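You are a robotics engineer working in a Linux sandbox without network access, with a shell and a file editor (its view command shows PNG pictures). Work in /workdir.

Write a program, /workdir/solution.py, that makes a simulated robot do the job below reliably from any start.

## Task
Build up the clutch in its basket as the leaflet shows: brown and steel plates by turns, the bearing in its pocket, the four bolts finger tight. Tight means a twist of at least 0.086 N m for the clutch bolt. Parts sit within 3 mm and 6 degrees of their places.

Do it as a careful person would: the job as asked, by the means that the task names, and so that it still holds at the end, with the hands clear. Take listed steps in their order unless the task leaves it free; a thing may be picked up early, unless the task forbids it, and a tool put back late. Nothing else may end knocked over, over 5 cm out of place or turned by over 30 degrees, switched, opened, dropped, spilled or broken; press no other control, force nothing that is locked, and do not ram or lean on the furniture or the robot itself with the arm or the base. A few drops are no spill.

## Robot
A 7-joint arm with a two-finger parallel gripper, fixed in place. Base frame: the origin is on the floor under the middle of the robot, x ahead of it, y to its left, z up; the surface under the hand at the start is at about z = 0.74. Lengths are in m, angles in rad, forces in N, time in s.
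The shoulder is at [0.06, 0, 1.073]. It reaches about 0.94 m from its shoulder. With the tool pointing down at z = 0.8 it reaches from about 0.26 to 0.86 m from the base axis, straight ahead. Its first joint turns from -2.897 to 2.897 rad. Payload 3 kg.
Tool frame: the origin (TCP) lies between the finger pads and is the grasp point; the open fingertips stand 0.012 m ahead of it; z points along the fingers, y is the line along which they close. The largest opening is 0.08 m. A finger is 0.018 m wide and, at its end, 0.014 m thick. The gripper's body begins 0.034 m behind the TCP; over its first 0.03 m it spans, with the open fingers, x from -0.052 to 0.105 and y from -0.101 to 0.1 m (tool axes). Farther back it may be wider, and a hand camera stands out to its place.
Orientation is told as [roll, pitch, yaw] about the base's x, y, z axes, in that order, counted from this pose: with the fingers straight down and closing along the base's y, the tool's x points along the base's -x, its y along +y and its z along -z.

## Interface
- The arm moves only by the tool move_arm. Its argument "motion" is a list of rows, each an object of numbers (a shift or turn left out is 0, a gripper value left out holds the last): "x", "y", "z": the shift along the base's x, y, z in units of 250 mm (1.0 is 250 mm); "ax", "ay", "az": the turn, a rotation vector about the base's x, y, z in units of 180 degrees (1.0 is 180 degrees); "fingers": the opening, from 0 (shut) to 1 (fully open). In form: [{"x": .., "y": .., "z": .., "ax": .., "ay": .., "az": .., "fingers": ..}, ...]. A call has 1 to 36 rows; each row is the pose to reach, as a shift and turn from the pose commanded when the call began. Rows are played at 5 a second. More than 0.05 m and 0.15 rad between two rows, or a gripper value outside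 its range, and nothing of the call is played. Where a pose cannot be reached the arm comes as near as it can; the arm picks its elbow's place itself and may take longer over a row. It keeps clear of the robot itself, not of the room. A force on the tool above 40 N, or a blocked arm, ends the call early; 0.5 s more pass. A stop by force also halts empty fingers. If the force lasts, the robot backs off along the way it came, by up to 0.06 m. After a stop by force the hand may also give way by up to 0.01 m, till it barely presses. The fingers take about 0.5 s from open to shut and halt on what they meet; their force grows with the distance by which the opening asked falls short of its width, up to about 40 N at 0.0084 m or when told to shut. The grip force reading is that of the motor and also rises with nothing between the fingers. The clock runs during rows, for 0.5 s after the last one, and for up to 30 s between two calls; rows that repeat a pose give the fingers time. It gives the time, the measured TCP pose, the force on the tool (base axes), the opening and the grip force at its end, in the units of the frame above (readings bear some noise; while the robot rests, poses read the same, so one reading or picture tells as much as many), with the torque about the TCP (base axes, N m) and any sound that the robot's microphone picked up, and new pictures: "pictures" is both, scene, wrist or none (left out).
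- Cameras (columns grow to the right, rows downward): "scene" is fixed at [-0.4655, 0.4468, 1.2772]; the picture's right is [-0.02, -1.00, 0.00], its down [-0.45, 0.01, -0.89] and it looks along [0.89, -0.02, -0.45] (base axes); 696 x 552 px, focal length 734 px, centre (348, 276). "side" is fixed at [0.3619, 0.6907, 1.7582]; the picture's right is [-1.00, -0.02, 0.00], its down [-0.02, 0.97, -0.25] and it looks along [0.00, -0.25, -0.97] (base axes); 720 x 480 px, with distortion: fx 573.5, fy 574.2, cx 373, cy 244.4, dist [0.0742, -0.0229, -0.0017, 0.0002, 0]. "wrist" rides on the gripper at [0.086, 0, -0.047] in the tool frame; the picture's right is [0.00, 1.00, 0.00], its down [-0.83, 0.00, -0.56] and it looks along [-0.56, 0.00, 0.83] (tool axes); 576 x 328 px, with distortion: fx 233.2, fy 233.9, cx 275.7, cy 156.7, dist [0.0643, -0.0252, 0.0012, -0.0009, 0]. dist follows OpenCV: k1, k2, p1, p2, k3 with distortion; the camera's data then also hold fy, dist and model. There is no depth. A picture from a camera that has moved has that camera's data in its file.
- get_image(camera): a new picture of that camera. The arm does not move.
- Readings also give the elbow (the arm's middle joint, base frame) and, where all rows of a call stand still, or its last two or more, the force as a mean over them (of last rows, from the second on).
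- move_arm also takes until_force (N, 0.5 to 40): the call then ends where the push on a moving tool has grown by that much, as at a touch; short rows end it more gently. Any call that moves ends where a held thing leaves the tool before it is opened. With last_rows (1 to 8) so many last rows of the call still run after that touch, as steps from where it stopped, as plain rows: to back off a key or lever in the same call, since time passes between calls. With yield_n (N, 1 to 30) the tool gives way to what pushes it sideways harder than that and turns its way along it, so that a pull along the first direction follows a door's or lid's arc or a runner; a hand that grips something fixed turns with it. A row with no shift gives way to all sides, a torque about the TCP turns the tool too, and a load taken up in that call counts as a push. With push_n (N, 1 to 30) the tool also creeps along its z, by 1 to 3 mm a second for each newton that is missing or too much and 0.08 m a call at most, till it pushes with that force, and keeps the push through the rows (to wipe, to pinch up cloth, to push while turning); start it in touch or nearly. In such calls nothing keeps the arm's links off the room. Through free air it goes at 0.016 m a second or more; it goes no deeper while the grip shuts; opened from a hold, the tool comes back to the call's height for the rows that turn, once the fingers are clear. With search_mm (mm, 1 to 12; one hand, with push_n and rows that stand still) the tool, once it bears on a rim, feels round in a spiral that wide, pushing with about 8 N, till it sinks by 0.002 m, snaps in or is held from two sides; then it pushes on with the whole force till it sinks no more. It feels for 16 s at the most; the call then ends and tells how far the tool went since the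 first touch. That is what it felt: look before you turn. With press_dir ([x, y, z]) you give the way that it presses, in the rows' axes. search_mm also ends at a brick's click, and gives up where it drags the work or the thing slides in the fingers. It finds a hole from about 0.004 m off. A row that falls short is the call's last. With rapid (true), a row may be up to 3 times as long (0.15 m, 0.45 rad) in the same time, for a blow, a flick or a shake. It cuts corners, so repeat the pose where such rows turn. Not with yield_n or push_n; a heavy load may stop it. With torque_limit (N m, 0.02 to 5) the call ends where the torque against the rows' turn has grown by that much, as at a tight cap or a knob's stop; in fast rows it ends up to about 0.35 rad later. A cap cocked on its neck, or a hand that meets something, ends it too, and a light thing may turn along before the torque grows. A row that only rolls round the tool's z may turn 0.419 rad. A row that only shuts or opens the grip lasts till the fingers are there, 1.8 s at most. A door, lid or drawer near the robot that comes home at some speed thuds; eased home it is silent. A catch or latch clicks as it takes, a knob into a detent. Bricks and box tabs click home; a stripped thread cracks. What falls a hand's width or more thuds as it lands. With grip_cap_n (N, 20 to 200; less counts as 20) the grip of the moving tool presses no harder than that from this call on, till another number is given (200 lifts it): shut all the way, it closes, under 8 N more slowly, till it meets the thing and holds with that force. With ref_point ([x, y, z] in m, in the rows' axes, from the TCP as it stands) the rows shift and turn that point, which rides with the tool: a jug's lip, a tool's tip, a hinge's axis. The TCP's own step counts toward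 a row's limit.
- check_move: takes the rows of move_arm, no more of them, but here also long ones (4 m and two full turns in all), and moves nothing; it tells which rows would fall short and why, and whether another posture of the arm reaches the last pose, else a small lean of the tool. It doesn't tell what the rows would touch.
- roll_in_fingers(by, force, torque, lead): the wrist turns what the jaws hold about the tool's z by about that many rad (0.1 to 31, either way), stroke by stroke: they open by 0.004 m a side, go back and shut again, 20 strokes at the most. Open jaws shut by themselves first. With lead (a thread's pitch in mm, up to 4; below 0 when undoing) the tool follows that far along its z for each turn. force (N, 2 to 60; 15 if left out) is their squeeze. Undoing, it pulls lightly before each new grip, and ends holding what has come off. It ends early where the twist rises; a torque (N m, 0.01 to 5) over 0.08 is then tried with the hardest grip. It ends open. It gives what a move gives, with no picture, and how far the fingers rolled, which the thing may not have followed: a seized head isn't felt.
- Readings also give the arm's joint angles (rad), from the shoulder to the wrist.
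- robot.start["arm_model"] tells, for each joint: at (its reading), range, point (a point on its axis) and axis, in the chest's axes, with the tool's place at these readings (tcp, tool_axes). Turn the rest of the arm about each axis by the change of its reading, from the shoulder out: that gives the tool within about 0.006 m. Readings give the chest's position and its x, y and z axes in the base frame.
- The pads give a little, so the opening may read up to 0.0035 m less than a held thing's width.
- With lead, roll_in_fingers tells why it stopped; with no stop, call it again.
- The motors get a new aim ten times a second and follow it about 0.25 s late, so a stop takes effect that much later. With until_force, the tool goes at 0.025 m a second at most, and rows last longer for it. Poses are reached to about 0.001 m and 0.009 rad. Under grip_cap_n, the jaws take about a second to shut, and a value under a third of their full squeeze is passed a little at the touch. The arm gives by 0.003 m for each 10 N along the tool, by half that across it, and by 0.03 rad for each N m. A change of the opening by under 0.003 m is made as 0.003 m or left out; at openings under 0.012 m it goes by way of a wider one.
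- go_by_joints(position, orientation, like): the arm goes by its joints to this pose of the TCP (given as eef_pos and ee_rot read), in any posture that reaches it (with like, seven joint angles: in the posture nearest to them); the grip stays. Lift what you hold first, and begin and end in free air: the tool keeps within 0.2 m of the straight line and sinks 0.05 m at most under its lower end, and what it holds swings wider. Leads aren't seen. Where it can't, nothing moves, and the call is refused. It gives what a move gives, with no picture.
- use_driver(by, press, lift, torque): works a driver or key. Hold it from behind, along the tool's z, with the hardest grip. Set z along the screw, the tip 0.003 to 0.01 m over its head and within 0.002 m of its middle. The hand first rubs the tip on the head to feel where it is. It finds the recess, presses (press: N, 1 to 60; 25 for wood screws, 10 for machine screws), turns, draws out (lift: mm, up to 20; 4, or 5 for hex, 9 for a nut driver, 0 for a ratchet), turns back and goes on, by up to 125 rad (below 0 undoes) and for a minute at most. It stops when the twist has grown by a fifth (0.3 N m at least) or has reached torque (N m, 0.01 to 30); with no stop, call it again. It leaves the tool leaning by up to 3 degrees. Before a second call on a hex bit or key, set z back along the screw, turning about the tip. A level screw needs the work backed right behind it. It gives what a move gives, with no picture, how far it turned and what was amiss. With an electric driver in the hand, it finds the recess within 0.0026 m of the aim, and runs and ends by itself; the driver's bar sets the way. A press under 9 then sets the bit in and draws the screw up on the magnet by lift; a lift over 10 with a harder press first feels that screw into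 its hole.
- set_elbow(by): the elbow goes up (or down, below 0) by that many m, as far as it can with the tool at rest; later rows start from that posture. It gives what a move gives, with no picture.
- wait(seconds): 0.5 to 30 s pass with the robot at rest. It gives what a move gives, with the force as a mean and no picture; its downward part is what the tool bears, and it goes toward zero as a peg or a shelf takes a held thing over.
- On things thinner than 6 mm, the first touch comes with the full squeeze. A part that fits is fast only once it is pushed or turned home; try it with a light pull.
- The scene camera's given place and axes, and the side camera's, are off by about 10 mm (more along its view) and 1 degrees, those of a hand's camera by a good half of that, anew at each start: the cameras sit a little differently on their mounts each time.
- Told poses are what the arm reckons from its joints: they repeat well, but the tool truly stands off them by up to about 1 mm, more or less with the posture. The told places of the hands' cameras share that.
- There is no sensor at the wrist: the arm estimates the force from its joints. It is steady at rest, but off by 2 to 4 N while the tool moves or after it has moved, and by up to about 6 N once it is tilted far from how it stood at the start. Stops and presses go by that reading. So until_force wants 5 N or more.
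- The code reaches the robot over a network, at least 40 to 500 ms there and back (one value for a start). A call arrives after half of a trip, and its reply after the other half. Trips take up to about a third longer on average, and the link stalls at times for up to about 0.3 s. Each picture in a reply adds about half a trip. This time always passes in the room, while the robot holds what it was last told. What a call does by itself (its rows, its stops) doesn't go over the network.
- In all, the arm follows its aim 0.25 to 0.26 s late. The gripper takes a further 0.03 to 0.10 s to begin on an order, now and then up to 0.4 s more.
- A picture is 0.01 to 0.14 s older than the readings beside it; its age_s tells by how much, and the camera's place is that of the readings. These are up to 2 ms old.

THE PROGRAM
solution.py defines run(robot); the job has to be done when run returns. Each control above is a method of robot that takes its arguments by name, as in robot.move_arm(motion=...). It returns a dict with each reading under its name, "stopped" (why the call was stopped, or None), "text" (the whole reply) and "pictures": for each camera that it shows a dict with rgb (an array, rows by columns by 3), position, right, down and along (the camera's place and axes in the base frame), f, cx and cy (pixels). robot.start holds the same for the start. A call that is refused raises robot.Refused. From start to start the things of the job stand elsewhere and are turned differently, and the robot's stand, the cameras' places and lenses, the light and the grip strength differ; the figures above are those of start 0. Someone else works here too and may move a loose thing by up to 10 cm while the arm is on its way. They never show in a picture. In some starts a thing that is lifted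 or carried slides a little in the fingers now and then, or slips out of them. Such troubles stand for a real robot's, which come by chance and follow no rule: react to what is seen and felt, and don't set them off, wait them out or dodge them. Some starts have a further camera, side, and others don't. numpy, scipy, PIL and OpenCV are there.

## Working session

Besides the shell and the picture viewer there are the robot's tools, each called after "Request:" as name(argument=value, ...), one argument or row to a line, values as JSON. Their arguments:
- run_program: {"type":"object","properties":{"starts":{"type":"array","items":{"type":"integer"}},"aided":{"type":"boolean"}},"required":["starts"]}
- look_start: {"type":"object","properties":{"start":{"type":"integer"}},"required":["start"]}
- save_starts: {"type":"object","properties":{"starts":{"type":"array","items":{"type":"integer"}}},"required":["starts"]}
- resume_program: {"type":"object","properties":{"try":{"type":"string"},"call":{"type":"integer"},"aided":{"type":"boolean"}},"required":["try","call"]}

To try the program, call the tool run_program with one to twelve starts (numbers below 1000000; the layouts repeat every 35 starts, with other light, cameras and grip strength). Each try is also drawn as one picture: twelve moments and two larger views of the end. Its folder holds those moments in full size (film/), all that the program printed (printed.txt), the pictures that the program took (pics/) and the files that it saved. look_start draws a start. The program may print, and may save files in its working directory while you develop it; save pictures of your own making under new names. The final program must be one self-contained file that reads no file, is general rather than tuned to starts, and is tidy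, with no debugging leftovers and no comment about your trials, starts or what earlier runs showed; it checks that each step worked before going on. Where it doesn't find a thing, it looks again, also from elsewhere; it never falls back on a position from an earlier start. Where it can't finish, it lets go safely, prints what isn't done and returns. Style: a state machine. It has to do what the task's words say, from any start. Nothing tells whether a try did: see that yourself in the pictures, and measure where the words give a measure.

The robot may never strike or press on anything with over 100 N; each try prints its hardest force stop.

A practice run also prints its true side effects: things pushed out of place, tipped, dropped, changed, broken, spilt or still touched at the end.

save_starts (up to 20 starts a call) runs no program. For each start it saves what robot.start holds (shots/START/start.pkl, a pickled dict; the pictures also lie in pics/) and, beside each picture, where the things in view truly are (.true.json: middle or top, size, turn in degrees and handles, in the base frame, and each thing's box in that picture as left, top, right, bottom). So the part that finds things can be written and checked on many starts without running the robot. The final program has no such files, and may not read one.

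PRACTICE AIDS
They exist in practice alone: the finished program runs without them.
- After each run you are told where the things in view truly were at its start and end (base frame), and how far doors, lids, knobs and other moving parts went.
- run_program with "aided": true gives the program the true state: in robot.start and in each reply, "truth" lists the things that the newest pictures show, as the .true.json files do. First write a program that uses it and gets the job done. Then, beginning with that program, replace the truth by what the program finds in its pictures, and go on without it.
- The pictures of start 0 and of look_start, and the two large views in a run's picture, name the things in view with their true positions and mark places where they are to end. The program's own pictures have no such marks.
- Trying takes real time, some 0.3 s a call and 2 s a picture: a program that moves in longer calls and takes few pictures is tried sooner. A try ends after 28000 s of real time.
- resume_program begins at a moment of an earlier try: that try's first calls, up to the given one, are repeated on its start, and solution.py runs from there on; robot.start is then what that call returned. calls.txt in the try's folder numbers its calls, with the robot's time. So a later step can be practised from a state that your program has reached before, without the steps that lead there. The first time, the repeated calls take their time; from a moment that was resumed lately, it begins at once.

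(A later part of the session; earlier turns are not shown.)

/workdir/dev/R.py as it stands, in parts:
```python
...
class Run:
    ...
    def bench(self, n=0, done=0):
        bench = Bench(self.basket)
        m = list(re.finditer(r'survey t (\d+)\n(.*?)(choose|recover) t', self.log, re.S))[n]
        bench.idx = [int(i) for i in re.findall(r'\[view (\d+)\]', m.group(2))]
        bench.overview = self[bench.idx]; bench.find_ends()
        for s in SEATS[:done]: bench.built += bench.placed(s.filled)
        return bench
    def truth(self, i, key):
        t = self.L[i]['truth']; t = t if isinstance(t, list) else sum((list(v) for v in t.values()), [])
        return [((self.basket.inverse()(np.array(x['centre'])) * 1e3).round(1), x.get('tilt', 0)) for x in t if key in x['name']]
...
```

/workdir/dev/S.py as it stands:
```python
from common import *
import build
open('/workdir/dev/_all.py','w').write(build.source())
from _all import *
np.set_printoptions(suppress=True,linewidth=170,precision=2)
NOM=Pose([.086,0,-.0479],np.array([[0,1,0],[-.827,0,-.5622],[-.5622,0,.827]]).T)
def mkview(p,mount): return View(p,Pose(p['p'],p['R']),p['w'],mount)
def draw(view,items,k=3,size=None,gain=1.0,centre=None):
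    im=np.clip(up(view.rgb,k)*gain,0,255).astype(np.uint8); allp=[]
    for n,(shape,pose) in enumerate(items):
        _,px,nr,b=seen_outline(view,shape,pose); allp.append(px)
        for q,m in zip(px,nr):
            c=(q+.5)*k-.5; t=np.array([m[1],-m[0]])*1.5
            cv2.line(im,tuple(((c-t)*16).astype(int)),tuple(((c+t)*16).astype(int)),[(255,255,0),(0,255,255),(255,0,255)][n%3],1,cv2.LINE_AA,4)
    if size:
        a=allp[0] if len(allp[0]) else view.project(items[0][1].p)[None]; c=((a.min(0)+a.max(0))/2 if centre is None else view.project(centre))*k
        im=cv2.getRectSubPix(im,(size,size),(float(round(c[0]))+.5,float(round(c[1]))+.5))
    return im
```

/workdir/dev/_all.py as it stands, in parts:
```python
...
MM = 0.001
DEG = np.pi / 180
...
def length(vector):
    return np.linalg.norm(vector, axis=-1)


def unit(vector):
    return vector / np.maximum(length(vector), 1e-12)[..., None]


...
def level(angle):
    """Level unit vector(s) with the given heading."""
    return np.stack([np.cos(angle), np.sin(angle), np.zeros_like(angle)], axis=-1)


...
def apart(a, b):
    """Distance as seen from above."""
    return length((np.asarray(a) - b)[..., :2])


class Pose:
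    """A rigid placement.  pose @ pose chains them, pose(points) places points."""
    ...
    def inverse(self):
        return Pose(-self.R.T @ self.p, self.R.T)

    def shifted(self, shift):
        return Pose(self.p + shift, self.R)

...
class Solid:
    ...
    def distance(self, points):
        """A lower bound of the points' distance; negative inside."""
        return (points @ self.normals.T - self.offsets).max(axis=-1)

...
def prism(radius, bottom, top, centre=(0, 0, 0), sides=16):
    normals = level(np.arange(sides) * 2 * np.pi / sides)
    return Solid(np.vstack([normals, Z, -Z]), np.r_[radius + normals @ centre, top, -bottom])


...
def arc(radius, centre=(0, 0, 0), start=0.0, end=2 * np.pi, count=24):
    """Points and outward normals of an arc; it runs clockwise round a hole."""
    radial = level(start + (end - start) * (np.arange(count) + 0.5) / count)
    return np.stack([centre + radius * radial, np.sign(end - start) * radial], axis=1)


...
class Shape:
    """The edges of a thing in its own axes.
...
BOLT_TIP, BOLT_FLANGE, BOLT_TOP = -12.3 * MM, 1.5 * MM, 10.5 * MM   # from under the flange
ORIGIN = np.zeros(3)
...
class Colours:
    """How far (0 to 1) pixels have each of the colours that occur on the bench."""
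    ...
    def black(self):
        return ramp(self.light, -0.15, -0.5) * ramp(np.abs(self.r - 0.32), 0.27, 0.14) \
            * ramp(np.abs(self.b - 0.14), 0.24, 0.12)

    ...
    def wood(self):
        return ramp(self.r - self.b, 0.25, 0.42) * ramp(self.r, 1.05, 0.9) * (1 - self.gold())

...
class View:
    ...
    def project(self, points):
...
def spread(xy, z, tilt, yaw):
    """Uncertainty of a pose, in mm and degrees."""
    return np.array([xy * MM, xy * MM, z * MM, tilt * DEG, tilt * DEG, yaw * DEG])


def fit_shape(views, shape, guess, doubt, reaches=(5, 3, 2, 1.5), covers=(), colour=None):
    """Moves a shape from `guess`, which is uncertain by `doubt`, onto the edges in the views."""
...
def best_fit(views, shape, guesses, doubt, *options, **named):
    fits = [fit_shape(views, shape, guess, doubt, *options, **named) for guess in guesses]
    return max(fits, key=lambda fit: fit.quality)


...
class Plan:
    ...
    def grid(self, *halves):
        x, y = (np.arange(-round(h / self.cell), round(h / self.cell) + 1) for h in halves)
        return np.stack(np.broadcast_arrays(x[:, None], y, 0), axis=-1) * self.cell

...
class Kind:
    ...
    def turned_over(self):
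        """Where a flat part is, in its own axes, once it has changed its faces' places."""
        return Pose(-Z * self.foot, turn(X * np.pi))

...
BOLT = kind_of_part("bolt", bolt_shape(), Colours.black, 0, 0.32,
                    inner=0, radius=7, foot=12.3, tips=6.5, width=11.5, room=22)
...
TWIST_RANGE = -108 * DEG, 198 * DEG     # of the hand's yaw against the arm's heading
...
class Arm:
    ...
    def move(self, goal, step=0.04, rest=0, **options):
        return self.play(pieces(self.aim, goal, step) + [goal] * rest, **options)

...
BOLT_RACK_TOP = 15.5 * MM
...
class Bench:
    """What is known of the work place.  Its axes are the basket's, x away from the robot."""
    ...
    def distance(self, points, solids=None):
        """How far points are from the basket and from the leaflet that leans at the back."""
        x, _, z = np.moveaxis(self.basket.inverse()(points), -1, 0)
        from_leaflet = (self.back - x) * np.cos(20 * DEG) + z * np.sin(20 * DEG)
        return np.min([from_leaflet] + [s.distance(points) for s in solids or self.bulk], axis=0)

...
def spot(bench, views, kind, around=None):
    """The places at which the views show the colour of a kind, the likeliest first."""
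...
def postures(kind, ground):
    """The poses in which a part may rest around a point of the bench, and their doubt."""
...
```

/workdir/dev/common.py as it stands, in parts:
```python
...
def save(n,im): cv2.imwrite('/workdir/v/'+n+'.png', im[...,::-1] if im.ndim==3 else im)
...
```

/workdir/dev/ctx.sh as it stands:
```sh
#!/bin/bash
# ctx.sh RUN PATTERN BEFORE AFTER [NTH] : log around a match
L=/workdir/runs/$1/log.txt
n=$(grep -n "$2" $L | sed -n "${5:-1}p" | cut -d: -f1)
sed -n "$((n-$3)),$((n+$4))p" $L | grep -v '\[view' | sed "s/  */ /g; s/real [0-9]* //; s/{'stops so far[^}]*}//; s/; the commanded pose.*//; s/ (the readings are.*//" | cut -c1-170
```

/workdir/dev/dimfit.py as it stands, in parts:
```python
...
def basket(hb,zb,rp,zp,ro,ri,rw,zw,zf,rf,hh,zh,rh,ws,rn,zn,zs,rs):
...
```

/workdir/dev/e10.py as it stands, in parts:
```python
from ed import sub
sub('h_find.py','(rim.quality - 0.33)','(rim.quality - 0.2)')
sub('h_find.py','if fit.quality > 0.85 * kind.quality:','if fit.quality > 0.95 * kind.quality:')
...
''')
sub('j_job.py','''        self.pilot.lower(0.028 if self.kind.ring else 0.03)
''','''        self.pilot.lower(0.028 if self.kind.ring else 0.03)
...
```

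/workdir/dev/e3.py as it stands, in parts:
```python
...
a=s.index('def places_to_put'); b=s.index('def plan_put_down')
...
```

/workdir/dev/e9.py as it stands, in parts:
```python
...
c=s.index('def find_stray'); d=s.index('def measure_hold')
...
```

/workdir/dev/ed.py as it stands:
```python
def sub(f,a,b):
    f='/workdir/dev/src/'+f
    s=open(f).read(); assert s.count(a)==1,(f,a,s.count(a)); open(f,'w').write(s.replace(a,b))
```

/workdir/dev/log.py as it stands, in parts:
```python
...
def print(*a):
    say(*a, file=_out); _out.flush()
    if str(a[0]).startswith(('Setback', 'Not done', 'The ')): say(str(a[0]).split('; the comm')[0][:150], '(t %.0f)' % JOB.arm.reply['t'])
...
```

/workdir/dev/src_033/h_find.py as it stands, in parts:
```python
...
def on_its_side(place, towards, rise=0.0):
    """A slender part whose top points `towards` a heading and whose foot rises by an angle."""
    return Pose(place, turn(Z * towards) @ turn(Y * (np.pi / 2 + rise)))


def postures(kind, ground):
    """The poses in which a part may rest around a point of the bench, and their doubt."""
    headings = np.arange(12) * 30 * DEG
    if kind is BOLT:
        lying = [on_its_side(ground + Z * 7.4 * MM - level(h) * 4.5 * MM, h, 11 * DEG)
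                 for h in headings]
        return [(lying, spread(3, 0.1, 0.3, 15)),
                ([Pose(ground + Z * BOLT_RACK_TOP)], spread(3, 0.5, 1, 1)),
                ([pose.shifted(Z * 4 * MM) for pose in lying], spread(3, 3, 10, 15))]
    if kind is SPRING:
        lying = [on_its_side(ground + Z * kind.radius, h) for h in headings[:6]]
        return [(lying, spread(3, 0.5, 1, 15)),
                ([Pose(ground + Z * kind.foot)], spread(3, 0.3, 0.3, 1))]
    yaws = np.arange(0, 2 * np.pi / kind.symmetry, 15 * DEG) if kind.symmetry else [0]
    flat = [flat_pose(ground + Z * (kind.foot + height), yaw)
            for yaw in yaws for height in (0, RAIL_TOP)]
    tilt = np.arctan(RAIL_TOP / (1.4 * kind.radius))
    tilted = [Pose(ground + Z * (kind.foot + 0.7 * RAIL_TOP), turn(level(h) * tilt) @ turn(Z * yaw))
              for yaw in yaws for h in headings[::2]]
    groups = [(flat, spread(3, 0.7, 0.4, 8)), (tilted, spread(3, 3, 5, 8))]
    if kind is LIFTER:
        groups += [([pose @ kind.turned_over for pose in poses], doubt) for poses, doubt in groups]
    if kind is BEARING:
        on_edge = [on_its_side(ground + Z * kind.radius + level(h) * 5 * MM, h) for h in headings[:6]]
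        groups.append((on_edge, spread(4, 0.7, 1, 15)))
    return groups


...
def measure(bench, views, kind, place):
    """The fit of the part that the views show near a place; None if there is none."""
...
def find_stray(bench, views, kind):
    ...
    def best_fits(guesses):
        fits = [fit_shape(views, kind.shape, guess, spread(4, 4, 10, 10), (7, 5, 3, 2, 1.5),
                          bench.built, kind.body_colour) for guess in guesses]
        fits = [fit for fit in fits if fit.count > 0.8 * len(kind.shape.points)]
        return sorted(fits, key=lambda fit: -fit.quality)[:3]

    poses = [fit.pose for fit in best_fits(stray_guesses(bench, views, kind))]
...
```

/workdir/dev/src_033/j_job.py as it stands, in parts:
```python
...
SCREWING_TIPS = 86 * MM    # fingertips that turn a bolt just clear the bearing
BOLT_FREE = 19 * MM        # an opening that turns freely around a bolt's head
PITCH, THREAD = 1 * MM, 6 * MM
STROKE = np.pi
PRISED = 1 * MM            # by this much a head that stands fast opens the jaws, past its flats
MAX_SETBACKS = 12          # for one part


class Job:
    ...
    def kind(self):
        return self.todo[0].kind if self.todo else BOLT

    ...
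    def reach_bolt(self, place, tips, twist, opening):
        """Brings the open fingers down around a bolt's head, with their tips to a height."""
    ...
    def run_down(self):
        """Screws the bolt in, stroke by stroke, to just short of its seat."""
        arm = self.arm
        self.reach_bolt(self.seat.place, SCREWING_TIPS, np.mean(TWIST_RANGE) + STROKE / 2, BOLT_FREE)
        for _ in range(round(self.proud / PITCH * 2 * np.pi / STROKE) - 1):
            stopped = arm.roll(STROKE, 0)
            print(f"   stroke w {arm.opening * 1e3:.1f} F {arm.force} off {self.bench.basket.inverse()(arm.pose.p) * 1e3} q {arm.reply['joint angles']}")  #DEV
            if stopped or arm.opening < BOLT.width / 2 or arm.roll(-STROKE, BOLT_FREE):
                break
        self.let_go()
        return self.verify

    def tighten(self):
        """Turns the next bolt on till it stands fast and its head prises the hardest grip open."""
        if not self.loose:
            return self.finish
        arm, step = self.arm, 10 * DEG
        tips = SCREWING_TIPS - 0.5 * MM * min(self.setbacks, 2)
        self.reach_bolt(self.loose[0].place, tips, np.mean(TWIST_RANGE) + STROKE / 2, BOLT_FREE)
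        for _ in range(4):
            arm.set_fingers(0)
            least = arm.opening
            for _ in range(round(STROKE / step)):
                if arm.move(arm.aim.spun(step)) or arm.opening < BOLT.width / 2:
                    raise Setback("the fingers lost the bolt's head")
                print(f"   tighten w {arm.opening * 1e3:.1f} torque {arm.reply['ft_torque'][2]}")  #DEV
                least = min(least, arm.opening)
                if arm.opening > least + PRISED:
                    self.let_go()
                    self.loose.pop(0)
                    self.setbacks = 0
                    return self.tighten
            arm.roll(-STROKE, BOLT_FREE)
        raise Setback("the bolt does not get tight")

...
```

```bash
cd /workdir/dev; ./ctx.sh 033_start16 'passed its limit' 22 8; echo; ./ctx.sh 033_start17 'passed its limit' 22 14
```

```text
search_basket t 902
 [t 904.3 n6 p [502.6 557.8 877.4] err [ 0.3 0. 0.1 1.7 2.2 -3.8] F [-1.3, 1.5, -1.0, 0.18] w 80.1 g 0 ]
 [t 908.8 n17 p [499. 542.3 877.7] err [ 0.3 0.1 0.4 -2.3 2.7 -0.2] F [-1.5, 1.6, -1.5, 0.04] w 80.1 g 0 ]
 [t 913.4 n17 p [482.1 545.7 876.7] err [-1. -0.1 -0.6 2. 0.2 1.6] F [0.1, 1.3, -1.9, 0.0] w 80.1 g 0 ]
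 [t 916.9 n12 p [523.6 522.3 868.6] err [ 0.7 0.3 0.3 -2.6 -0.5 1. ] F [0.5, 1.3, -0.1, 0.32] w 80.1 g 0 ]
 [t 919.9 n9 p [481.6 554.6 877.7] err [-0. 0.3 0.4 2. 1. -2. ] F [-1.2, 0.0, -1.4, 0.09] w 80.1 g 0 ]
 stray lifter plate q 0.85 n 669 at [-106.54 26.19 12.9 ] tilt 13.4
 pocket 0.49 n 107 q 0.85 tilt 13
 pocket 0.00 n 0 q 0.82 tilt 167
 TRUTH search_basket lifter plate [-108. 28. 11.] tilt 13
plan t 920
 grasp cost 3.74 own 3.05 final True twist 112 lean 12 r 602 yaw 123 room 54 obstruction 0.51 tips 4.0
pick t 920
 [t 939.2 n32 p [399.3 496.6 791.9] err [ 0.2 -0.5 -0.2 -2.2 1.6 -0.5] F [0.5, 1.0, -0.7, 0.06] w 54.0 g 0 ]
 hover q 0.90 n 156 moved [-0.07 0.01 0.13 0.02 -0.27 2.28]
 [t 942.5 n12 p [398.6 496.4 763.7] err [-0.7 -0.2 -0.2 0. 0. 0. ] F [-0.3, 0.7, -0.1, 0.24] w 54.0 g 0 ]
 [t 943.5 n2 p [399.6 496.9 765.5] err [ 0.3 0.3 1.6 4.1 0.1 -1.8] F [1.3, 0.7, -1.3, 0.11] w 6.6 g 0 stopped in row 1: the force on the tool passed its limit at 40 N
 [t 944.6 n2 p [399.3 496.6 765.4] err [-0.3 -0.3 -0.1 0.5 -2.2 0. ] F [0.8, 1.5, 0.0, 0.08] w 2.7 g 32 ]
Setback: the fingers did not get a proper hold of the lifter plate
recover t 945
 [t 947.5 n2 p [399.2 496.8 766.2] err [-0.1 0.1 0.8 2. -0.4 0.1] F [-0.1, 0.4, 1.0, 0.07] w 19.5 g 0 ]
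 [t 949.2 n5 p [399.2 496.9 797.1] err [-0.1 0.2 -0.3 0. 0. 0. ] F [-1.1, 1.6, -1.4, -0.04] w 19.8 g 0 ]
survey t 949
 [t 952.9 n14 p [184.8 577.4 828. ] err [-0.1 -0. -0.3 -4. 0.1 -1.6] F [0.4, 2.2, -1.2, -0.03] w 79.8 g 0 ]

check_hold t 2377
 truly bolt off [ 1.07 0.03 -0.31] tilt 0 thought 0
set_in t 2377
 off by [-0.24 0.38 0.4 -0. 0. -3.63]
 [t 2380.5 n10 p [350. 456.8 842.8] err [ 0.2 -0.1 4.1 0.5 -1.9 0. ] F [-0.2, 0.9, -1.1, 0.01] w 12.2 g 36 stopped in row 8: the force on the tool changed by as much as w
 part at [-17.48 -17.46 84.9 ]
 [t 2382.0 n2 p [350. 456.9 842.8] err [ 0. 0.1 0. -0.5 1.9 -0. ] F [-0.5, 1.3, -1.6, 0.04] w 20.2 g 0 ]
 [t 2383.6 n3 p [350.4 456.8 857.8] err [ 0.4 0. 0. -0.5 1.9 -1. ] F [0.7, 1.3, -1.0, -0.26] w 20.2 g 0 ]
run_down t 2384
 [t 2388.3 n16 p [349.9 456.4 852.4] err [-0.1 -0.3 0.6 -6.4 5.7 -1. ] F [2.1, 2.0, 0.4, 0.05] w 20.2 g 0 ]
 [t 2390.1 n4 p [349.5 456.6 850.8] err [-0.4 0.2 -0.6 1.3 0.7 -1. ] F [0.2, 1.0, -0.1, 0.22] w 20.2 g 0 ]
 [t 2391.8 n4 p [350.8 456.5 852.1] err [-0.1 0.1 -0.3 1.3 0.7 -1. ] F [0.3, 0.8, -0.3, 0.03] w 20.2 g 0 ]
 [t 2393.6 n4 p [350.8 456.5 852.1] err [ 0.9 0.1 -0.3 1.3 0.7 -1. ] F [0.4, 0.8, -0.4, 0.01] w 20.2 g 0 ]
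 [t 2396.0 n7 p [350.2 456.5 838.6] err [ 0.3 0.1 0.2 1.3 0.7 -1. ] F [-1.3, 2.7, -0.5, -0.05] w 20.2 g 0 ]
 [t 2397.7 n4 p [350.3 456.4 837.6] err [ 0.4 0. 0.2 1.3 0.7 -1. ] F [-2.2, 2.2, -0.5, 0.06] w 20.2 g 0 ]
 [t 2401.1 n11 p [349.5 456.4 837.5] err [-0.4 0. 0.1 2.2 0.9 -0.6] F [-3.1, 2.6, 0.1, -0.2] w 14.0 g 36 ]
 stroke w 14.0 F [-3.1 2.6 0.1] off [-18.22 -17.5 97.71] q [0.304, 0.48, 0.67, 2.232, -0.545, 0.588, 1.164]
 [t 2404.5 n11 p [349.9 456.6 837.5] err [ 0. 0.2 0.1 5.6 -0.4 5. ] F [-0.6, 2.0, -1.4, -0.06] w 19.1 g 0 ]
 [t 2407.8 n11 p [349.4 456.5 839. ] err [-0.5 0.1 1.6 -1.7 0.1 -2.6] F [-1.0, -0.4, 3.4, -0.21] w 11.2 g 36 ]
 stroke w 11.2 F [-1. -0.4 3.4] off [-18.22 -17.36 99.21] q [0.286, 0.485, 0.689, 2.229, -0.559, 0.599, 1.175]
 [t 2411.7 n11 p [350.3 457.3 837.7] err [ 0.4 0.9 0.3 2. -7.3 5. ] F [1.5, 0.5, 0.2, -0.19] w 19.1 g 0 ]
 [t 2412.8 n11 p [350.5 457. 838.5] err [ 0.6 0.6 1.1 21.2 8.9 -3140.5] F [0.1, 0.4, -0.1, -0.32] w 11.2 g 36 stopped in row 1: the force on the tool passed its limit at 
 stroke w 11.2 F [ 0.1 0.4 -0.1] off [-17.09 -17.78 98.71] q [-0.122, 0.824, 1.126, 2.175, -1.063, 0.867, -1.672]
 [t 2414.2 n2 p [350.4 457.1 838.5] err [-0.1 0.1 0. 0. 0. 0. ] F [-0.3, 0.4, 0.2, -0.31] w 19.4 g 0 ]
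 [t 2415.8 n3 p [350.3 456.4 854.4] err [-0.2 -0.6 -0.1 0. 0. 0. ] F [-0.3, 3.2, 1.6, -0.09] w 19.4 g 0 ]
verify t 2416
 [t 2418.5 n6 p [337.6 461.5 878.5] err [ 0.5 -0.6 0.1 5.5 -1.8 2. ] F [1.2, 1.4, 0.4, -0.07] w 79.6 g 0 ]
 seated q 0.60 n 46 off [ 0.11 -0.03 4.93 0.3 0.06 0. ]
 [t 2424.2 n17 p [354.5 470.5 878.6] err [-0.9 0.9 0.2 4. 5. -3.4] F [0.6, -0.8, -0.2, -0.1] w 79.6 g 0 ]
 seated q 0.61 n 90 off [ 0.02 -0.13 4.76 0.42 0.6 -0. ]
 [t 2430.0 n17 p [363.1 450.4 878.2] err [ 0.2 -0.8 -0.2 0.9 5.3 2.4] F [1.8, 0.3, -0.4, -0.13] w 79.6 g 0 ]
 seated q 0.59 n 135 off [ 0.07 -0.13 4.87 0.57 0.44 -0. ]
 TRUTH verify clutch bolt [-17. -17. 83.] tilt 0
```

```bash
cd /workdir/dev; python3 - <<'EOF'
import re,glob,numpy as np
rows=[]
for f in sorted(glob.glob('/workdir/runs/028_*/log.txt')+glob.glob('/workdir/runs/033_*/log.txt')):
    s=open(f).read()
    for m in re.finditer(r'run_down t \d+\n((?:   .*\n)*)',s):
        st=re.findall(r'stroke w ([\d.]+) F \[(.*?)\] off \[(.*?)\]',m.group(1))
        if len(st)>5: rows.append([(float(w),float(F.split()[2]),float(o.split()[2])) for w,F,o in st][:11])
rows=[r for r in rows if len(r)==11]; a=np.array(rows); print(len(a))
np.set_printoptions(suppress=True,precision=1,linewidth=150)
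print('w>13.2',(a[...,0]>13.2).sum(0)); print('w max',a[...,0].max(0)); print('z mean',a[...,2].mean(0)); print('z max',a[...,2].max(0)); print('z min',a[...,2].min(0)); print('Fz max',a[...,1].max(0))
EOF
grep -h "passed its limit" /workdir/runs/02[6-9]_*/log.txt /workdir/runs/03[0-2]_*/log.txt | cut -c1-130 | head -20
```

```text
72
w>13.2 [16  0  0  0  0  0  0  0  0  0  0]
w max [14.3 13.  12.7 12.7 12.7 12.7 12.7 12.7 12.5 12.5 12.5]
z mean [98.6 98.5 97.9 97.7 97.6 97.7 97.6 97.8 97.7 97.7 97.6]
z max [99.7 99.3 98.5 98.4 98.6 98.8 98.7 99.4 98.9 98.7 98.8]
z min [97.  97.4 97.5 97.1 97.  97.1 97.  97.1 97.  97.  97. ]
Fz max [5.9 4.9 3.5 3.  3.3 2.9 2.7 3.9 2.7 3.1 3.1]
   [t 1019.0 real 1100 n3 p [491.  554.6 805.2] err [-1.5  2.3 -0.1  7.   4.3 19. ] F [-1.3, 0.3, 0.8, 0.0] w 42.6 g 0 stopped in 
   [t 129.8 real 132 n10 p [317.6 501.4 822.2] err [  0.5  -1.    7.4 -11.4  -2.5  -2.9] F [-0.6, 1.2, 1.1, 0.01] w 35.0 g 0 stopp
Setback: the arm was stopped on its way: stopped in row 9: the force on the tool passed its limit at 40 N (the readings are from a
   [t 252.7 real 291 n11 p [192.3 629.1 767.8] err [ 0.3  0.2  9.1 -1.7  4.   0. ] F [1.1, 0.6, -0.2, 0.24] w 32.4 g 0 stopped in 
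   [t 746.8 real 914 n5 p [627.8 403.1 757.9] err [  1.7  -0.9 -30.4  -1.9   2.  -28. ] F [0.9, -1.2, -0.4, -0.16] w 24.6 g 15 sto
Setback: the hand was stopped on its way up: stopped in row 4: the force on the tool passed its limit at 44 N (the readings are fr
   [t 750.7 real 916 n5 p [627.2 402.8 758.6] err [ -0.6  -0.3 -31.3  -2.8   3.1 -24. ] F [1.6, -2.0, -0.5, 0.16] w 31.0 g 5 stopp
Setback: the hand was stopped on its way up: stopped in row 4: the force on the tool passed its limit at 55 N (the readings are fr
   [t 752.9 real 918 n5 p [626.2 401.5 761.9] err [ -1.   -1.3 -28.7  -2.7   5.2   2. ] F [1.2, -3.5, -0.3, -0.18] w 23.7 g 3 stop
   [t 764.7 real 1127 n2 p [707.9 421.  763.6] err [ 0.   0.2  1.1  2.7  3.1 -2. ] F [1.0, -0.6, -0.3, -0.11] w 37.5 g 0 stopped i
   [t 583.3 real 570 n2 p [419.3 792.7 768.2] err [ 0.7  0.4  2.   2.9  0.1 -0.1] F [-1.3, 2.3, 1.4, -0.31] w 45.2 g 0 stopped in 
   [t 561.9 real 751 n3 p [349.4 484.6 832.8] err [ -1.1   0.4  -4.1  -4.   -6.8 -10.4] F [-0.4, -0.6, -0.8, 0.24] w 24.7 g 26 sto
   [t 637.0 real 694 n2 p [383.4 406.9 756.1] err [-0.6 -0.2 -0.6 -0.3 -2.4 -1.1] F [0.4, -0.5, 1.6, 0.07] w 12.2 g 40 stopped in 
   [t 410.5 real 441 n12 p [368.9 244.1 763.9] err [ 0.4 -0.2  1.4  0.   0.   0. ] F [-0.5, -0.3, 0.7, -0.14] w 41.6 g 0 stopped i
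   [t 740.3 real 745 n2 p [180.6 553.9 757.3] err [-0.9  0.9  1.9  2.  -2.  -1. ] F [1.4, -0.3, 3.2, -0.29] w 39.9 g 0 stopped in 
   [t 916.4 real 752 n11 p [386.3 421.3 839.3] err [   0.6    0.1    1.2  -19.7    5.4 3136.5] F [-0.4, -1.8, 4.4, -0.2] w 11.3 g 
   [t 1045.1 real 946 n11 p [314.9 421.6 839.6] err [    0.1    -0.3     1.6     0.1    13.  -3141.6] F [0.5, -1.0, -0.8, -0.03] w
   [t 426.9 real 348 n4 p [742.8 297.1 764.1] err [  0.5  -0.3 -21.6  -0.7  -0.7  -2. ] F [-0.5, -0.9, -0.1, -0.01] w 36.1 g 0 sto
Setback: the hand was stopped on its way up: stopped in row 2: the force on the tool passed its limit at 40 N (the readings are fr
   [t 362.9 real 322 n2 p [290.9 664.6 763.3] err [ 0.3  0.9 -0.3  3.9  3.6  0.7] F [1.2, -0.3, 0.1, 0.18] w 26.7 g 0 stopped in r
```

```bash
cd /workdir/dev; cat > u10.py <<'EOF'
from R import *
r=Run('033_start22')
P=r.basket(np.array([-100,233,8])*MM)
print(r.truth(269,'bolt'))
rows=[]
for i in (269,270):
    v=r[i]; q=v.project(P[None])[0].round().astype(int); c=v.smooth[q[1]-30:q[1]+30,q[0]-35:q[0]+35]; C=Colours(c,v.reference)
    rows.append(np.hstack([c*1.5]+[np.repeat(np.clip(x,0,1)[...,None],3,2)*255 for x in (C.black(),C.r,C.b+.5,C.light/2+.75,C.wood())]))
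    print(C.r[30,15:55:2],C.b[30,15:55:2],C.light[30,15:55:2],sep='\n')
save('a',cv2.resize(np.clip(np.vstack(rows),0,255).astype(np.uint8),None,fx=3.5,fy=3.5,interpolation=cv2.INTER_NEAREST))
EOF
timeout 500 python3 u10.py
```

```text
[(array([-100.2,  232.3,    8.5]), 76), (array([17.6, 17.6, 78.5]), 0)]
[0.46 0.54 0.46 0.37 0.33 0.32 0.32 0.36 0.29 0.33 0.36 0.32 0.32 0.4  0.42 0.33 0.34 0.35 0.35 0.52]
[-0.1  -0.3  -0.1   0.05  0.13  0.13  0.13  0.13  0.11  0.13  0.06  0.12  0.07  0.09  0.1   0.11  0.07  0.05  0.05 -0.28]
[ 0.17 -0.69 -0.78 -0.73 -0.7  -0.7  -0.66 -0.71 -0.7  -0.74 -0.94 -0.8  -1.09 -1.48 -1.33 -0.94 -0.8  -0.87 -0.78 -1.01]
[0.45 0.5  0.37 0.32 0.31 0.35 0.33 0.3  0.32 0.3  0.32 0.32 0.35 0.26 0.3  0.37 0.37 0.35 0.36 0.52]
[-0.2  -0.15  0.06  0.11  0.09  0.13  0.12  0.09  0.12  0.12  0.1   0.12  0.12  0.06  0.14  0.14  0.1   0.08  0.08 -0.2 ]
[-0.38 -0.96 -0.36 -0.58 -0.67 -0.68 -0.65 -0.62 -0.63 -0.7  -1.13 -0.89 -1.44 -1.83 -1.74 -1.67 -1.46 -1.38 -1.3  -1.3 ]
```

View /workdir/v/a.png

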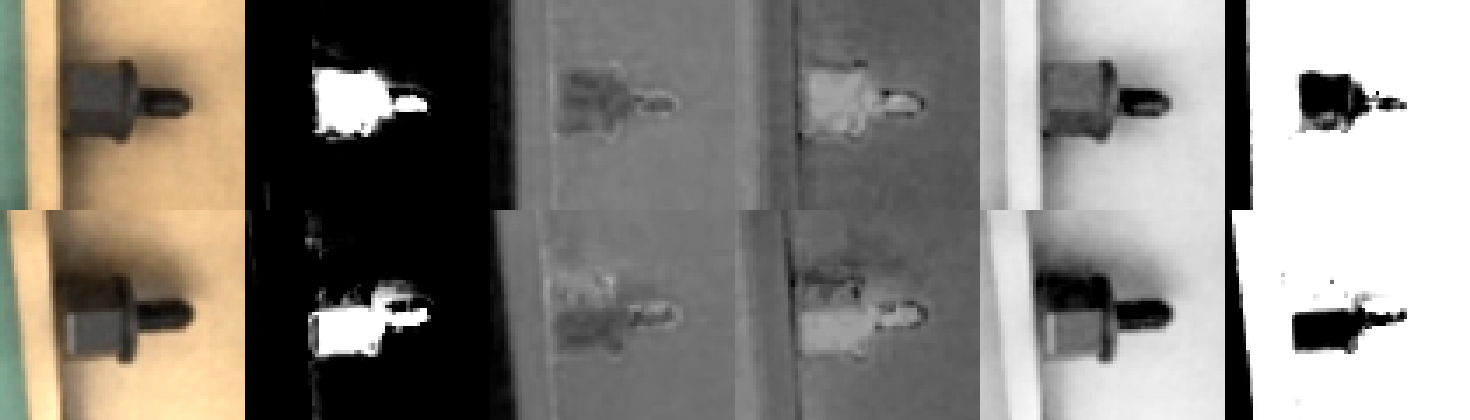

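```bash
cd /workdir/dev; cat > e2.py <<'EOF'
from ed import sub
sub('h_find.py','''        lying = [on_its_side(ground + Z * 7.4 * MM - level(h) * 4.5 * MM, h, 11 * DEG)
                 for h in headings]
        return [(lying, spread(3, 0.1, 0.3, 15)),
                ([Pose(ground + Z * BOLT_RACK_TOP)], spread(3, 0.5, 1, 1)),
                ([pose.shifted(Z * 4 * MM) for pose in lying], spread(3, 3, 10, 15))]
''','''        on_head, on_tip = ([on_its_side(ground + Z * 7.4 * MM - level(h) * 4.5 * MM, h, rise * DEG)
                            for h in headings] for rise in (11, -14))
        return [(on_head, spread(3, 0.1, 0.3, 15)),
                ([Pose(ground + Z * BOLT_RACK_TOP)], spread(3, 0.5, 1, 1)),
                ([Pose(ground + Z * BOLT_TOP, kind.turned_over.R)], spread(3, 0.7, 1, 1)),
                ([pose.shifted(Z * 1.5 * MM) for pose in on_tip], spread(3, 1.5, 3, 15)),
                ([pose.shifted(Z * 4 * MM) for pose in on_head], spread(3, 3, 10, 15))]
''')
sub('h_find.py','''        fits = [fit for fit in fits if fit.count > 0.8 * len(kind.shape.points)]
''','''        fits = [fit for fit in fits if fit.count > 0.8 * len(kind.shape.points)
                and np.mean(bench.distance(fit.pose(kind.shape.points), bench.built) < -MM) < 0.3]
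''')
sub('j_job.py','''        self.reach_bolt(self.seat.place, SCREWING_TIPS, np.mean(TWIST_RANGE) + STROKE / 2, BOLT_FREE)
        for _ in range(round(self.proud / PITCH * 2 * np.pi / STROKE) - 1):
''','''        strokes = round(self.proud / PITCH * 2 * np.pi / STROKE) - 1
        rise = 2 * MM * (strokes > LOW_STROKES)
        self.reach_bolt(self.seat.place, SCREWING_TIPS + rise, STROKE_START, BOLT_FREE)
        for left in range(strokes, 0, -1):
            if rise and left == LOW_STROKES:
                arm.move(arm.aim.shifted(-Z * rise))
''')
sub('j_job.py','tips, np.mean(TWIST_RANGE) + STROKE / 2, BOLT_FREE)','tips, STROKE_START, BOLT_FREE)')
sub('j_job.py','''STROKE = np.pi
''','''STROKE = np.pi
STROKE_START = np.mean(TWIST_RANGE) + STROKE / 2
LOW_STROKES = 6            # before these last ones, the bolt's flange stands over the bearing
''')
EOF
python3 e2.py; cat > u11.py <<'EOF'
# regression of bench measure on bolts
from R import *
import time
_all.print=lambda a:None
def cases(name):
    r=Run(name); out=[]
    for m in re.finditer(r'examine t \d+\n((?:   .*\n)*)', r.log):
        idx=[int(i) for i in re.findall(r'\[view (\d+)\]',m.group(1))]
        k=re.search(r'measure bolt q ([\d.]+) at \[(.*?)\] tilt ([\d.]+)',m.group(1))
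        if k and len(idx)==2: out.append((idx,float(k.group(1)),np.array(list(map(float,k.group(2).split()))),float(k.group(3))))
    return r,out
n=0;Q=[]
for name in sum((runs(p) for p in sys.argv[1:]),[]):
    r,C=cases(name); b=Bench(r.basket); b.front,b.back=-.24,.24
    for idx,q,p,tilt in C:
        f=measure(b,r[idx],BOLT,r.basket(p*MM)); n+=1
        tr=[t for t in r.truth(idx[0],'bolt') if length(t[0][:2]-p[:2])<12]
        if f is None: print(name[4:],idx,'was %.2f'%q,p,tilt,'NONE',tr); continue
        P=r.basket.inverse()(f.pose.p)*1e3; Q.append((q,f.quality))
        if length(P-p)>1 or abs(f.pose.tilt/DEG-tilt)>4 or q<.33 or (tr and abs(tr[0][1]-f.pose.tilt/DEG)>10): print(name[4:],idx,'was %.2f'%q,p,tilt,'now %.2f'%f.quality,P.round(1),round(f.pose.tilt/DEG),tr,flush=True)
print(n,np.mean(Q,axis=0))
EOF
timeout 560 python3 u11.py '033_*'
```

```text
Traceback (most recent call last):
  File "/workdir/dev/u11.py", line 4, in <module>
    _all.print=lambda a:None
    ^^^^
NameError: name '_all' is not defined. Did you mean: 'all'?
```

```bash
cd /workdir/dev; sed -i 's/^import time$/import time,_all/' u11.py; timeout 560 python3 u11.py '033_*'
```

```text
start16 [236, 237] was 0.57 [ 146.71 -110.27    6.93] 110.1 now 0.54 [ 147.  -110.5    8.1] 113 []
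start16 [239, 240] was 0.55 [-150.99 -120.77    8.78] 108.5 now 0.49 [-151.  -121.3    7.9] 108 []
start17 [244, 245] was 0.49 [-56.95 131.28   7.41] 101.0 now 0.53 [-56.4 131.1   9.6] 79 [(array([-58. , 131.7,   8.2]), 100)]
start19 [259, 260] was 0.49 [-124.45 -126.13    7.39] 101.0 now 0.51 [-124.4 -126.5    8.3] 79 [(array([-124.8, -125.3,    7.8]), 101)]
start19 [285, 286] was 0.51 [-125.98 -134.44    6.03] 94.8 now 0.52 [-125.9 -134.8    6.5] 82 []
start20 [254, 255] was 0.48 [-155.78 -136.34    6.  ] 94.6 now 0.47 [-155.9 -136.5    6.5] 81 []
start20 [275, 276] was 0.34 [-107.45  -16.8     7.41] 101.0 NONE []
start20 [290, 291] was 0.46 [-152.31 -136.26    7.26] 92.2 now 0.37 [-152.5 -135.7    7.4] 101 [(array([-154. , -135.4,    7.8]), 100)]
start21 [292, 293] was 0.38 [-125.91 -101.77    7.39] 101.0 now 0.39 [-126.1 -101.9    7.1] 79 [(array([-125.2, -100.4,    6.7]), 100)]
start22 [205, 206] was 0.63 [-66.73 122.22   7.1 ] 105.7 now 0.54 [-67.  122.2   7.4] 101 [(array([-68.2, 122.8,   7.5]), 100)]
start22 [217, 218] was 0.49 [-120.66 -144.27    8.71] 114.9 now 0.50 [-120.9 -144.     7.1] 107 [(array([-120.6, -143.9,    7.5]), 100)]
start22 [220, 221] was 0.60 [-70.91 131.88   7.41] 101.1 now 0.62 [-71.  131.6   7.8] 106 [(array([-71.7, 132. ,   7.5]), 100)]
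start22 [246, 247] was 0.48 [-77.4  131.78   7.41] 101.0 now 0.50 [-77.  131.7   9.2] 80 [(array([-78.8, 132. ,   7.5]), 100)]
start22 [269, 270] was 0.23 [-94.69 235.83   7.4 ] 101.0 NONE [(array([-100.2,  232.3,    8.5]), 76)]
start22 [277, 278] was 0.26 [-99.72 231.07   7.4 ] 101.0 now 0.35 [-99.4 231.8   8.7] 81 [(array([-100.2,  232.3,    8.5]), 76)]
start22 [291, 292] was 0.15 [205.06 294.09   7.4 ] 101.0 NONE []
start25 [254, 255] was 0.37 [-121.91 -141.44    7.4 ] 101.0 now 0.42 [-122.  -141.6    6. ] 77 [(array([-120. , -139.8,    8. ]), 101)]
start25 [269, 270] was 0.17 [-44.06 -50.34   7.4 ] 101.0 NONE []
start25 [298, 299] was 0.58 [ 156.34 -120.31    9.67] 118.7 now 0.49 [ 156.  -120.     7.4] 101 []
start25 [307, 308] was 0.47 [-226.79 -129.27    7.35] 107.1 now 0.35 [-226.8 -129.3    7.4] 101 []
start25 [310, 311] was 0.61 [-153.2  -136.31    8.29] 108.4 now 0.59 [-153.1 -136.3    9.3] 116 []
start25 [387, 388] was 0.38 [-116.42  -93.89   15.29] 0.4 now 0.49 [-116.6  -93.2   10.9] 180 [(array([-115.9,  -91.7,   11. ]), 180)]
79 [0.52 0.49]
```

```bash
cd /workdir/dev; cat > u12.py <<'EOF'
from R import *
import _all
from u11 import cases
C={'033_start17':[(244,245)],'033_start19':[(259,260)],'033_start21':[(292,293)],'033_start22':[(246,247),(269,270),(277,278)],'033_start25':[(254,255),(307,308)]}
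ims=[]
for name,L in C.items():
    r,cs=cases(name); b=Bench(r.basket); b.front,b.back=-.24,.24
    for idx,q,p,tilt in cs:
        if tuple(idx) not in L: continue
        V=r[idx]; pl=sorted(spot(b,V,BOLT,r.basket(p*MM)),key=lambda x:apart(x,r.basket(p*MM))>.02)[0]; F=[]
        for g,d in postures(BOLT,np.r_[pl[:2],b.height]):
            o=dict(covers=b.covers,colour=BOLT.body_colour)
            F.append(fit_shape(V,BOLT.shape,best_fit(V,BOLT.shape,g,d,(7,4,2.5),**o).pose,d,(3,2,1.5),**o))
        print(name[4:],idx,' '.join('%.2f/%.0f'%(f.quality,f.pose.tilt/DEG) for f in F),'views',[(F[0].pose.R.T@unit(v.camera.p-pl)).round(1) for v in V],[round(length(v.camera.p-pl),2) for v in V])
        ims+=[draw(v,[(BOLT.shape,F[0].pose),(BOLT.shape,F[3].pose)],k=6,size=300,gain=1.8) for v in V]
save('a',grid(ims,4))
EOF
sed -i 's/^for name in sum((runs(p) for p in sys.argv\[1:\]),\[\]):/for name in sum((runs(p) for p in sys.argv[1:]),[]) if __name__=="__main__" else []:/; s/^print(n,np.mean/if n: print(n,np.mean/' u11.py; timeout 560 python3 u12.py
```

```text
start17 [244, 245] 0.48/101 0.24/0 0.35/179 0.53/79 0.47/99 views [array([-1. ,  0. , -0.2]), array([-0.9,  0.1,  0.4])] [np.float64(0.14), np.float64(0.13)]
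start19 [259, 260] 0.45/101 0.22/0 0.34/180 0.51/79 0.46/103 views [array([-1. , -0. , -0.2]), array([-0.9, -0.1,  0.4])] [np.float64(0.14), np.float64(0.13)]
start21 [292, 293] 0.34/101 0.18/0 0.30/180 0.39/79 0.35/105 views [array([-1. , -0. , -0.1]), array([-0.9, -0.1,  0.4])] [np.float64(0.14), np.float64(0.13)]
start22 [246, 247] 0.44/101 0.21/1 0.33/180 0.50/80 0.47/92 views [array([-1. ,  0. , -0.2]), array([-0.9,  0. ,  0.4])] [np.float64(0.14), np.float64(0.13)]
start22 [269, 270] 0.22/101 0.15/0 0.18/180 0.31/81 0.26/94 views [array([-1. ,  0. , -0.3]), array([-0.7, -0. , -0.8])] [np.float64(0.14), np.float64(0.13)]
start22 [277, 278] 0.26/101 0.19/0 0.17/180 0.35/81 0.29/94 views [array([-1. , -0.1, -0.2]), array([-0.8, -0.6, -0.2])] [np.float64(0.14), np.float64(0.13)]
start25 [254, 255] 0.36/101 0.24/0 0.28/180 0.42/77 0.34/119 views [array([-1. , -0. , -0.2]), array([-0.9, -0.1,  0.4])] [np.float64(0.14), np.float64(0.13)]
start25 [307, 308] 0.35/101 0.21/0 0.22/180 0.30/77 0.39/107 views [array([-1. , -0. , -0.3]), array([-0.7, -0.3, -0.7])] [np.float64(0.14), np.float64(0.13)]
```

View /workdir/v/a.png

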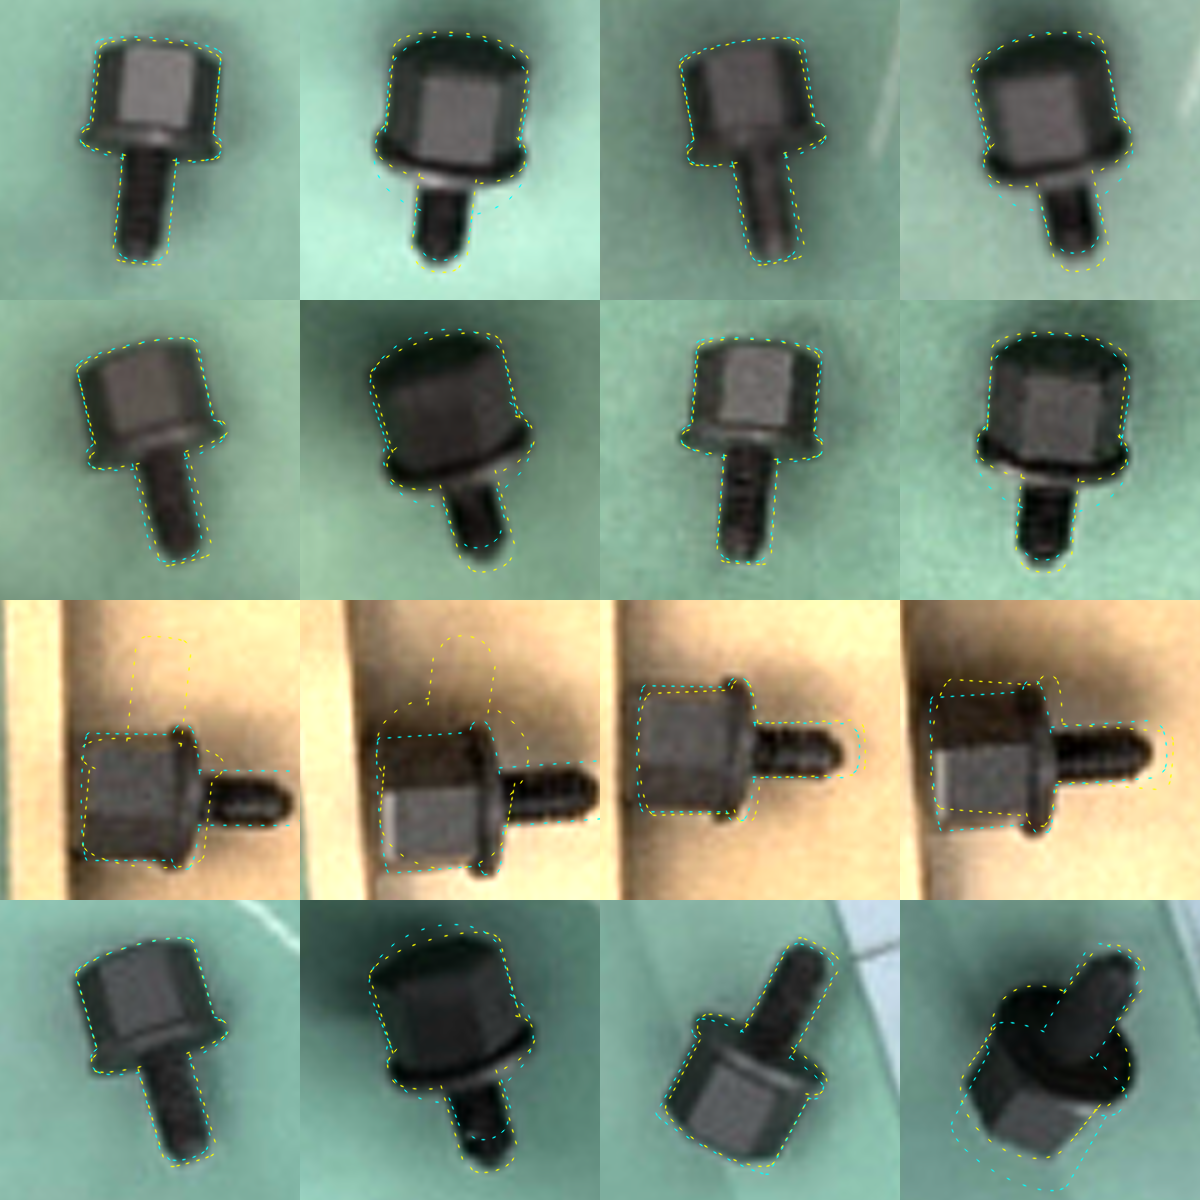

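```bash
cd /workdir/dev; cat > u13.py <<'EOF'
from R import *
import _all
from u11 import cases
def shape(head,flange,shank,tip,tr,top,fz):
    head,flange,shank,tip,tr,top,fz=np.array([head,flange,shank,tip,tr,top,fz])*MM
    rims = [(arc(head), top, 1), (arc(flange), fz, 1),(arc(flange), 0, -1), (arc(tr, count=12), tip, -1)]
    barrels = [(ORIGIN, head, BOLT_FLANGE, top), (ORIGIN, shank, tip, 0)]
    solids = [prism(radius - 0.2 * MM, low, high) for _, radius, low, high in barrels]
    return Shape(rims, barrels, solids + [prism(flange - 0.3 * MM, 0, BOLT_FLANGE)], creases=False)
D=[]
for name in runs('033_*')+runs('028_*')[:6]:
    r,cs=cases(name); b=Bench(r.basket); b.front,b.back=-.24,.24
    for idx,q,p,tilt in [c for c in cs if c[1]>.33 and 95<c[3]<110][::3][:3]:
        V=r[idx]
        for v in V: v.rgb=v.rgb[...,:1]
        V2=r[idx]; pl=sorted(spot(b,V2,BOLT,r.basket(p*MM)),key=lambda x:apart(x,r.basket(p*MM))>.02)[0]
        g,d=postures(BOLT,np.r_[pl[:2],b.height])[0]
        D.append((V,best_fit(V,BOLT.shape,g,d,(7,4,2.5),colour=BOLT.body_colour).pose))
print(len(D))
def Q(x):
    s=shape(*x); return np.mean([fit_shape(V,s,p,spread(3,.3,.5,15),(2,1.5),colour=BOLT.body_colour).quality for V,p in D])
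x=np.array([6.6,7.5,2.9,-12.3,2.3,10.5,1.0]); best=Q(x); print(best)
for step in (.3,.3,.15):
    for k in range(7):
        for s in (-1,1):
            while True:
                y=x.copy(); y[k]+=s*step; q=Q(y)
                if q>best+.001: x,best=y,q
                else: break
    print(x,best,flush=True)
EOF
timeout 560 python3 u13.py
```

```text
36
0.46131728002298483
[  6.6   7.5   2.6 -11.4   2.   10.5   1. ] 0.5378999847506853
[  6.6   7.5   2.6 -11.4   2.   10.5   1. ] 0.5378999847506853
[  6.75   7.5    2.6  -11.4    1.85  10.5    1.  ] 0.5434046749028311
```

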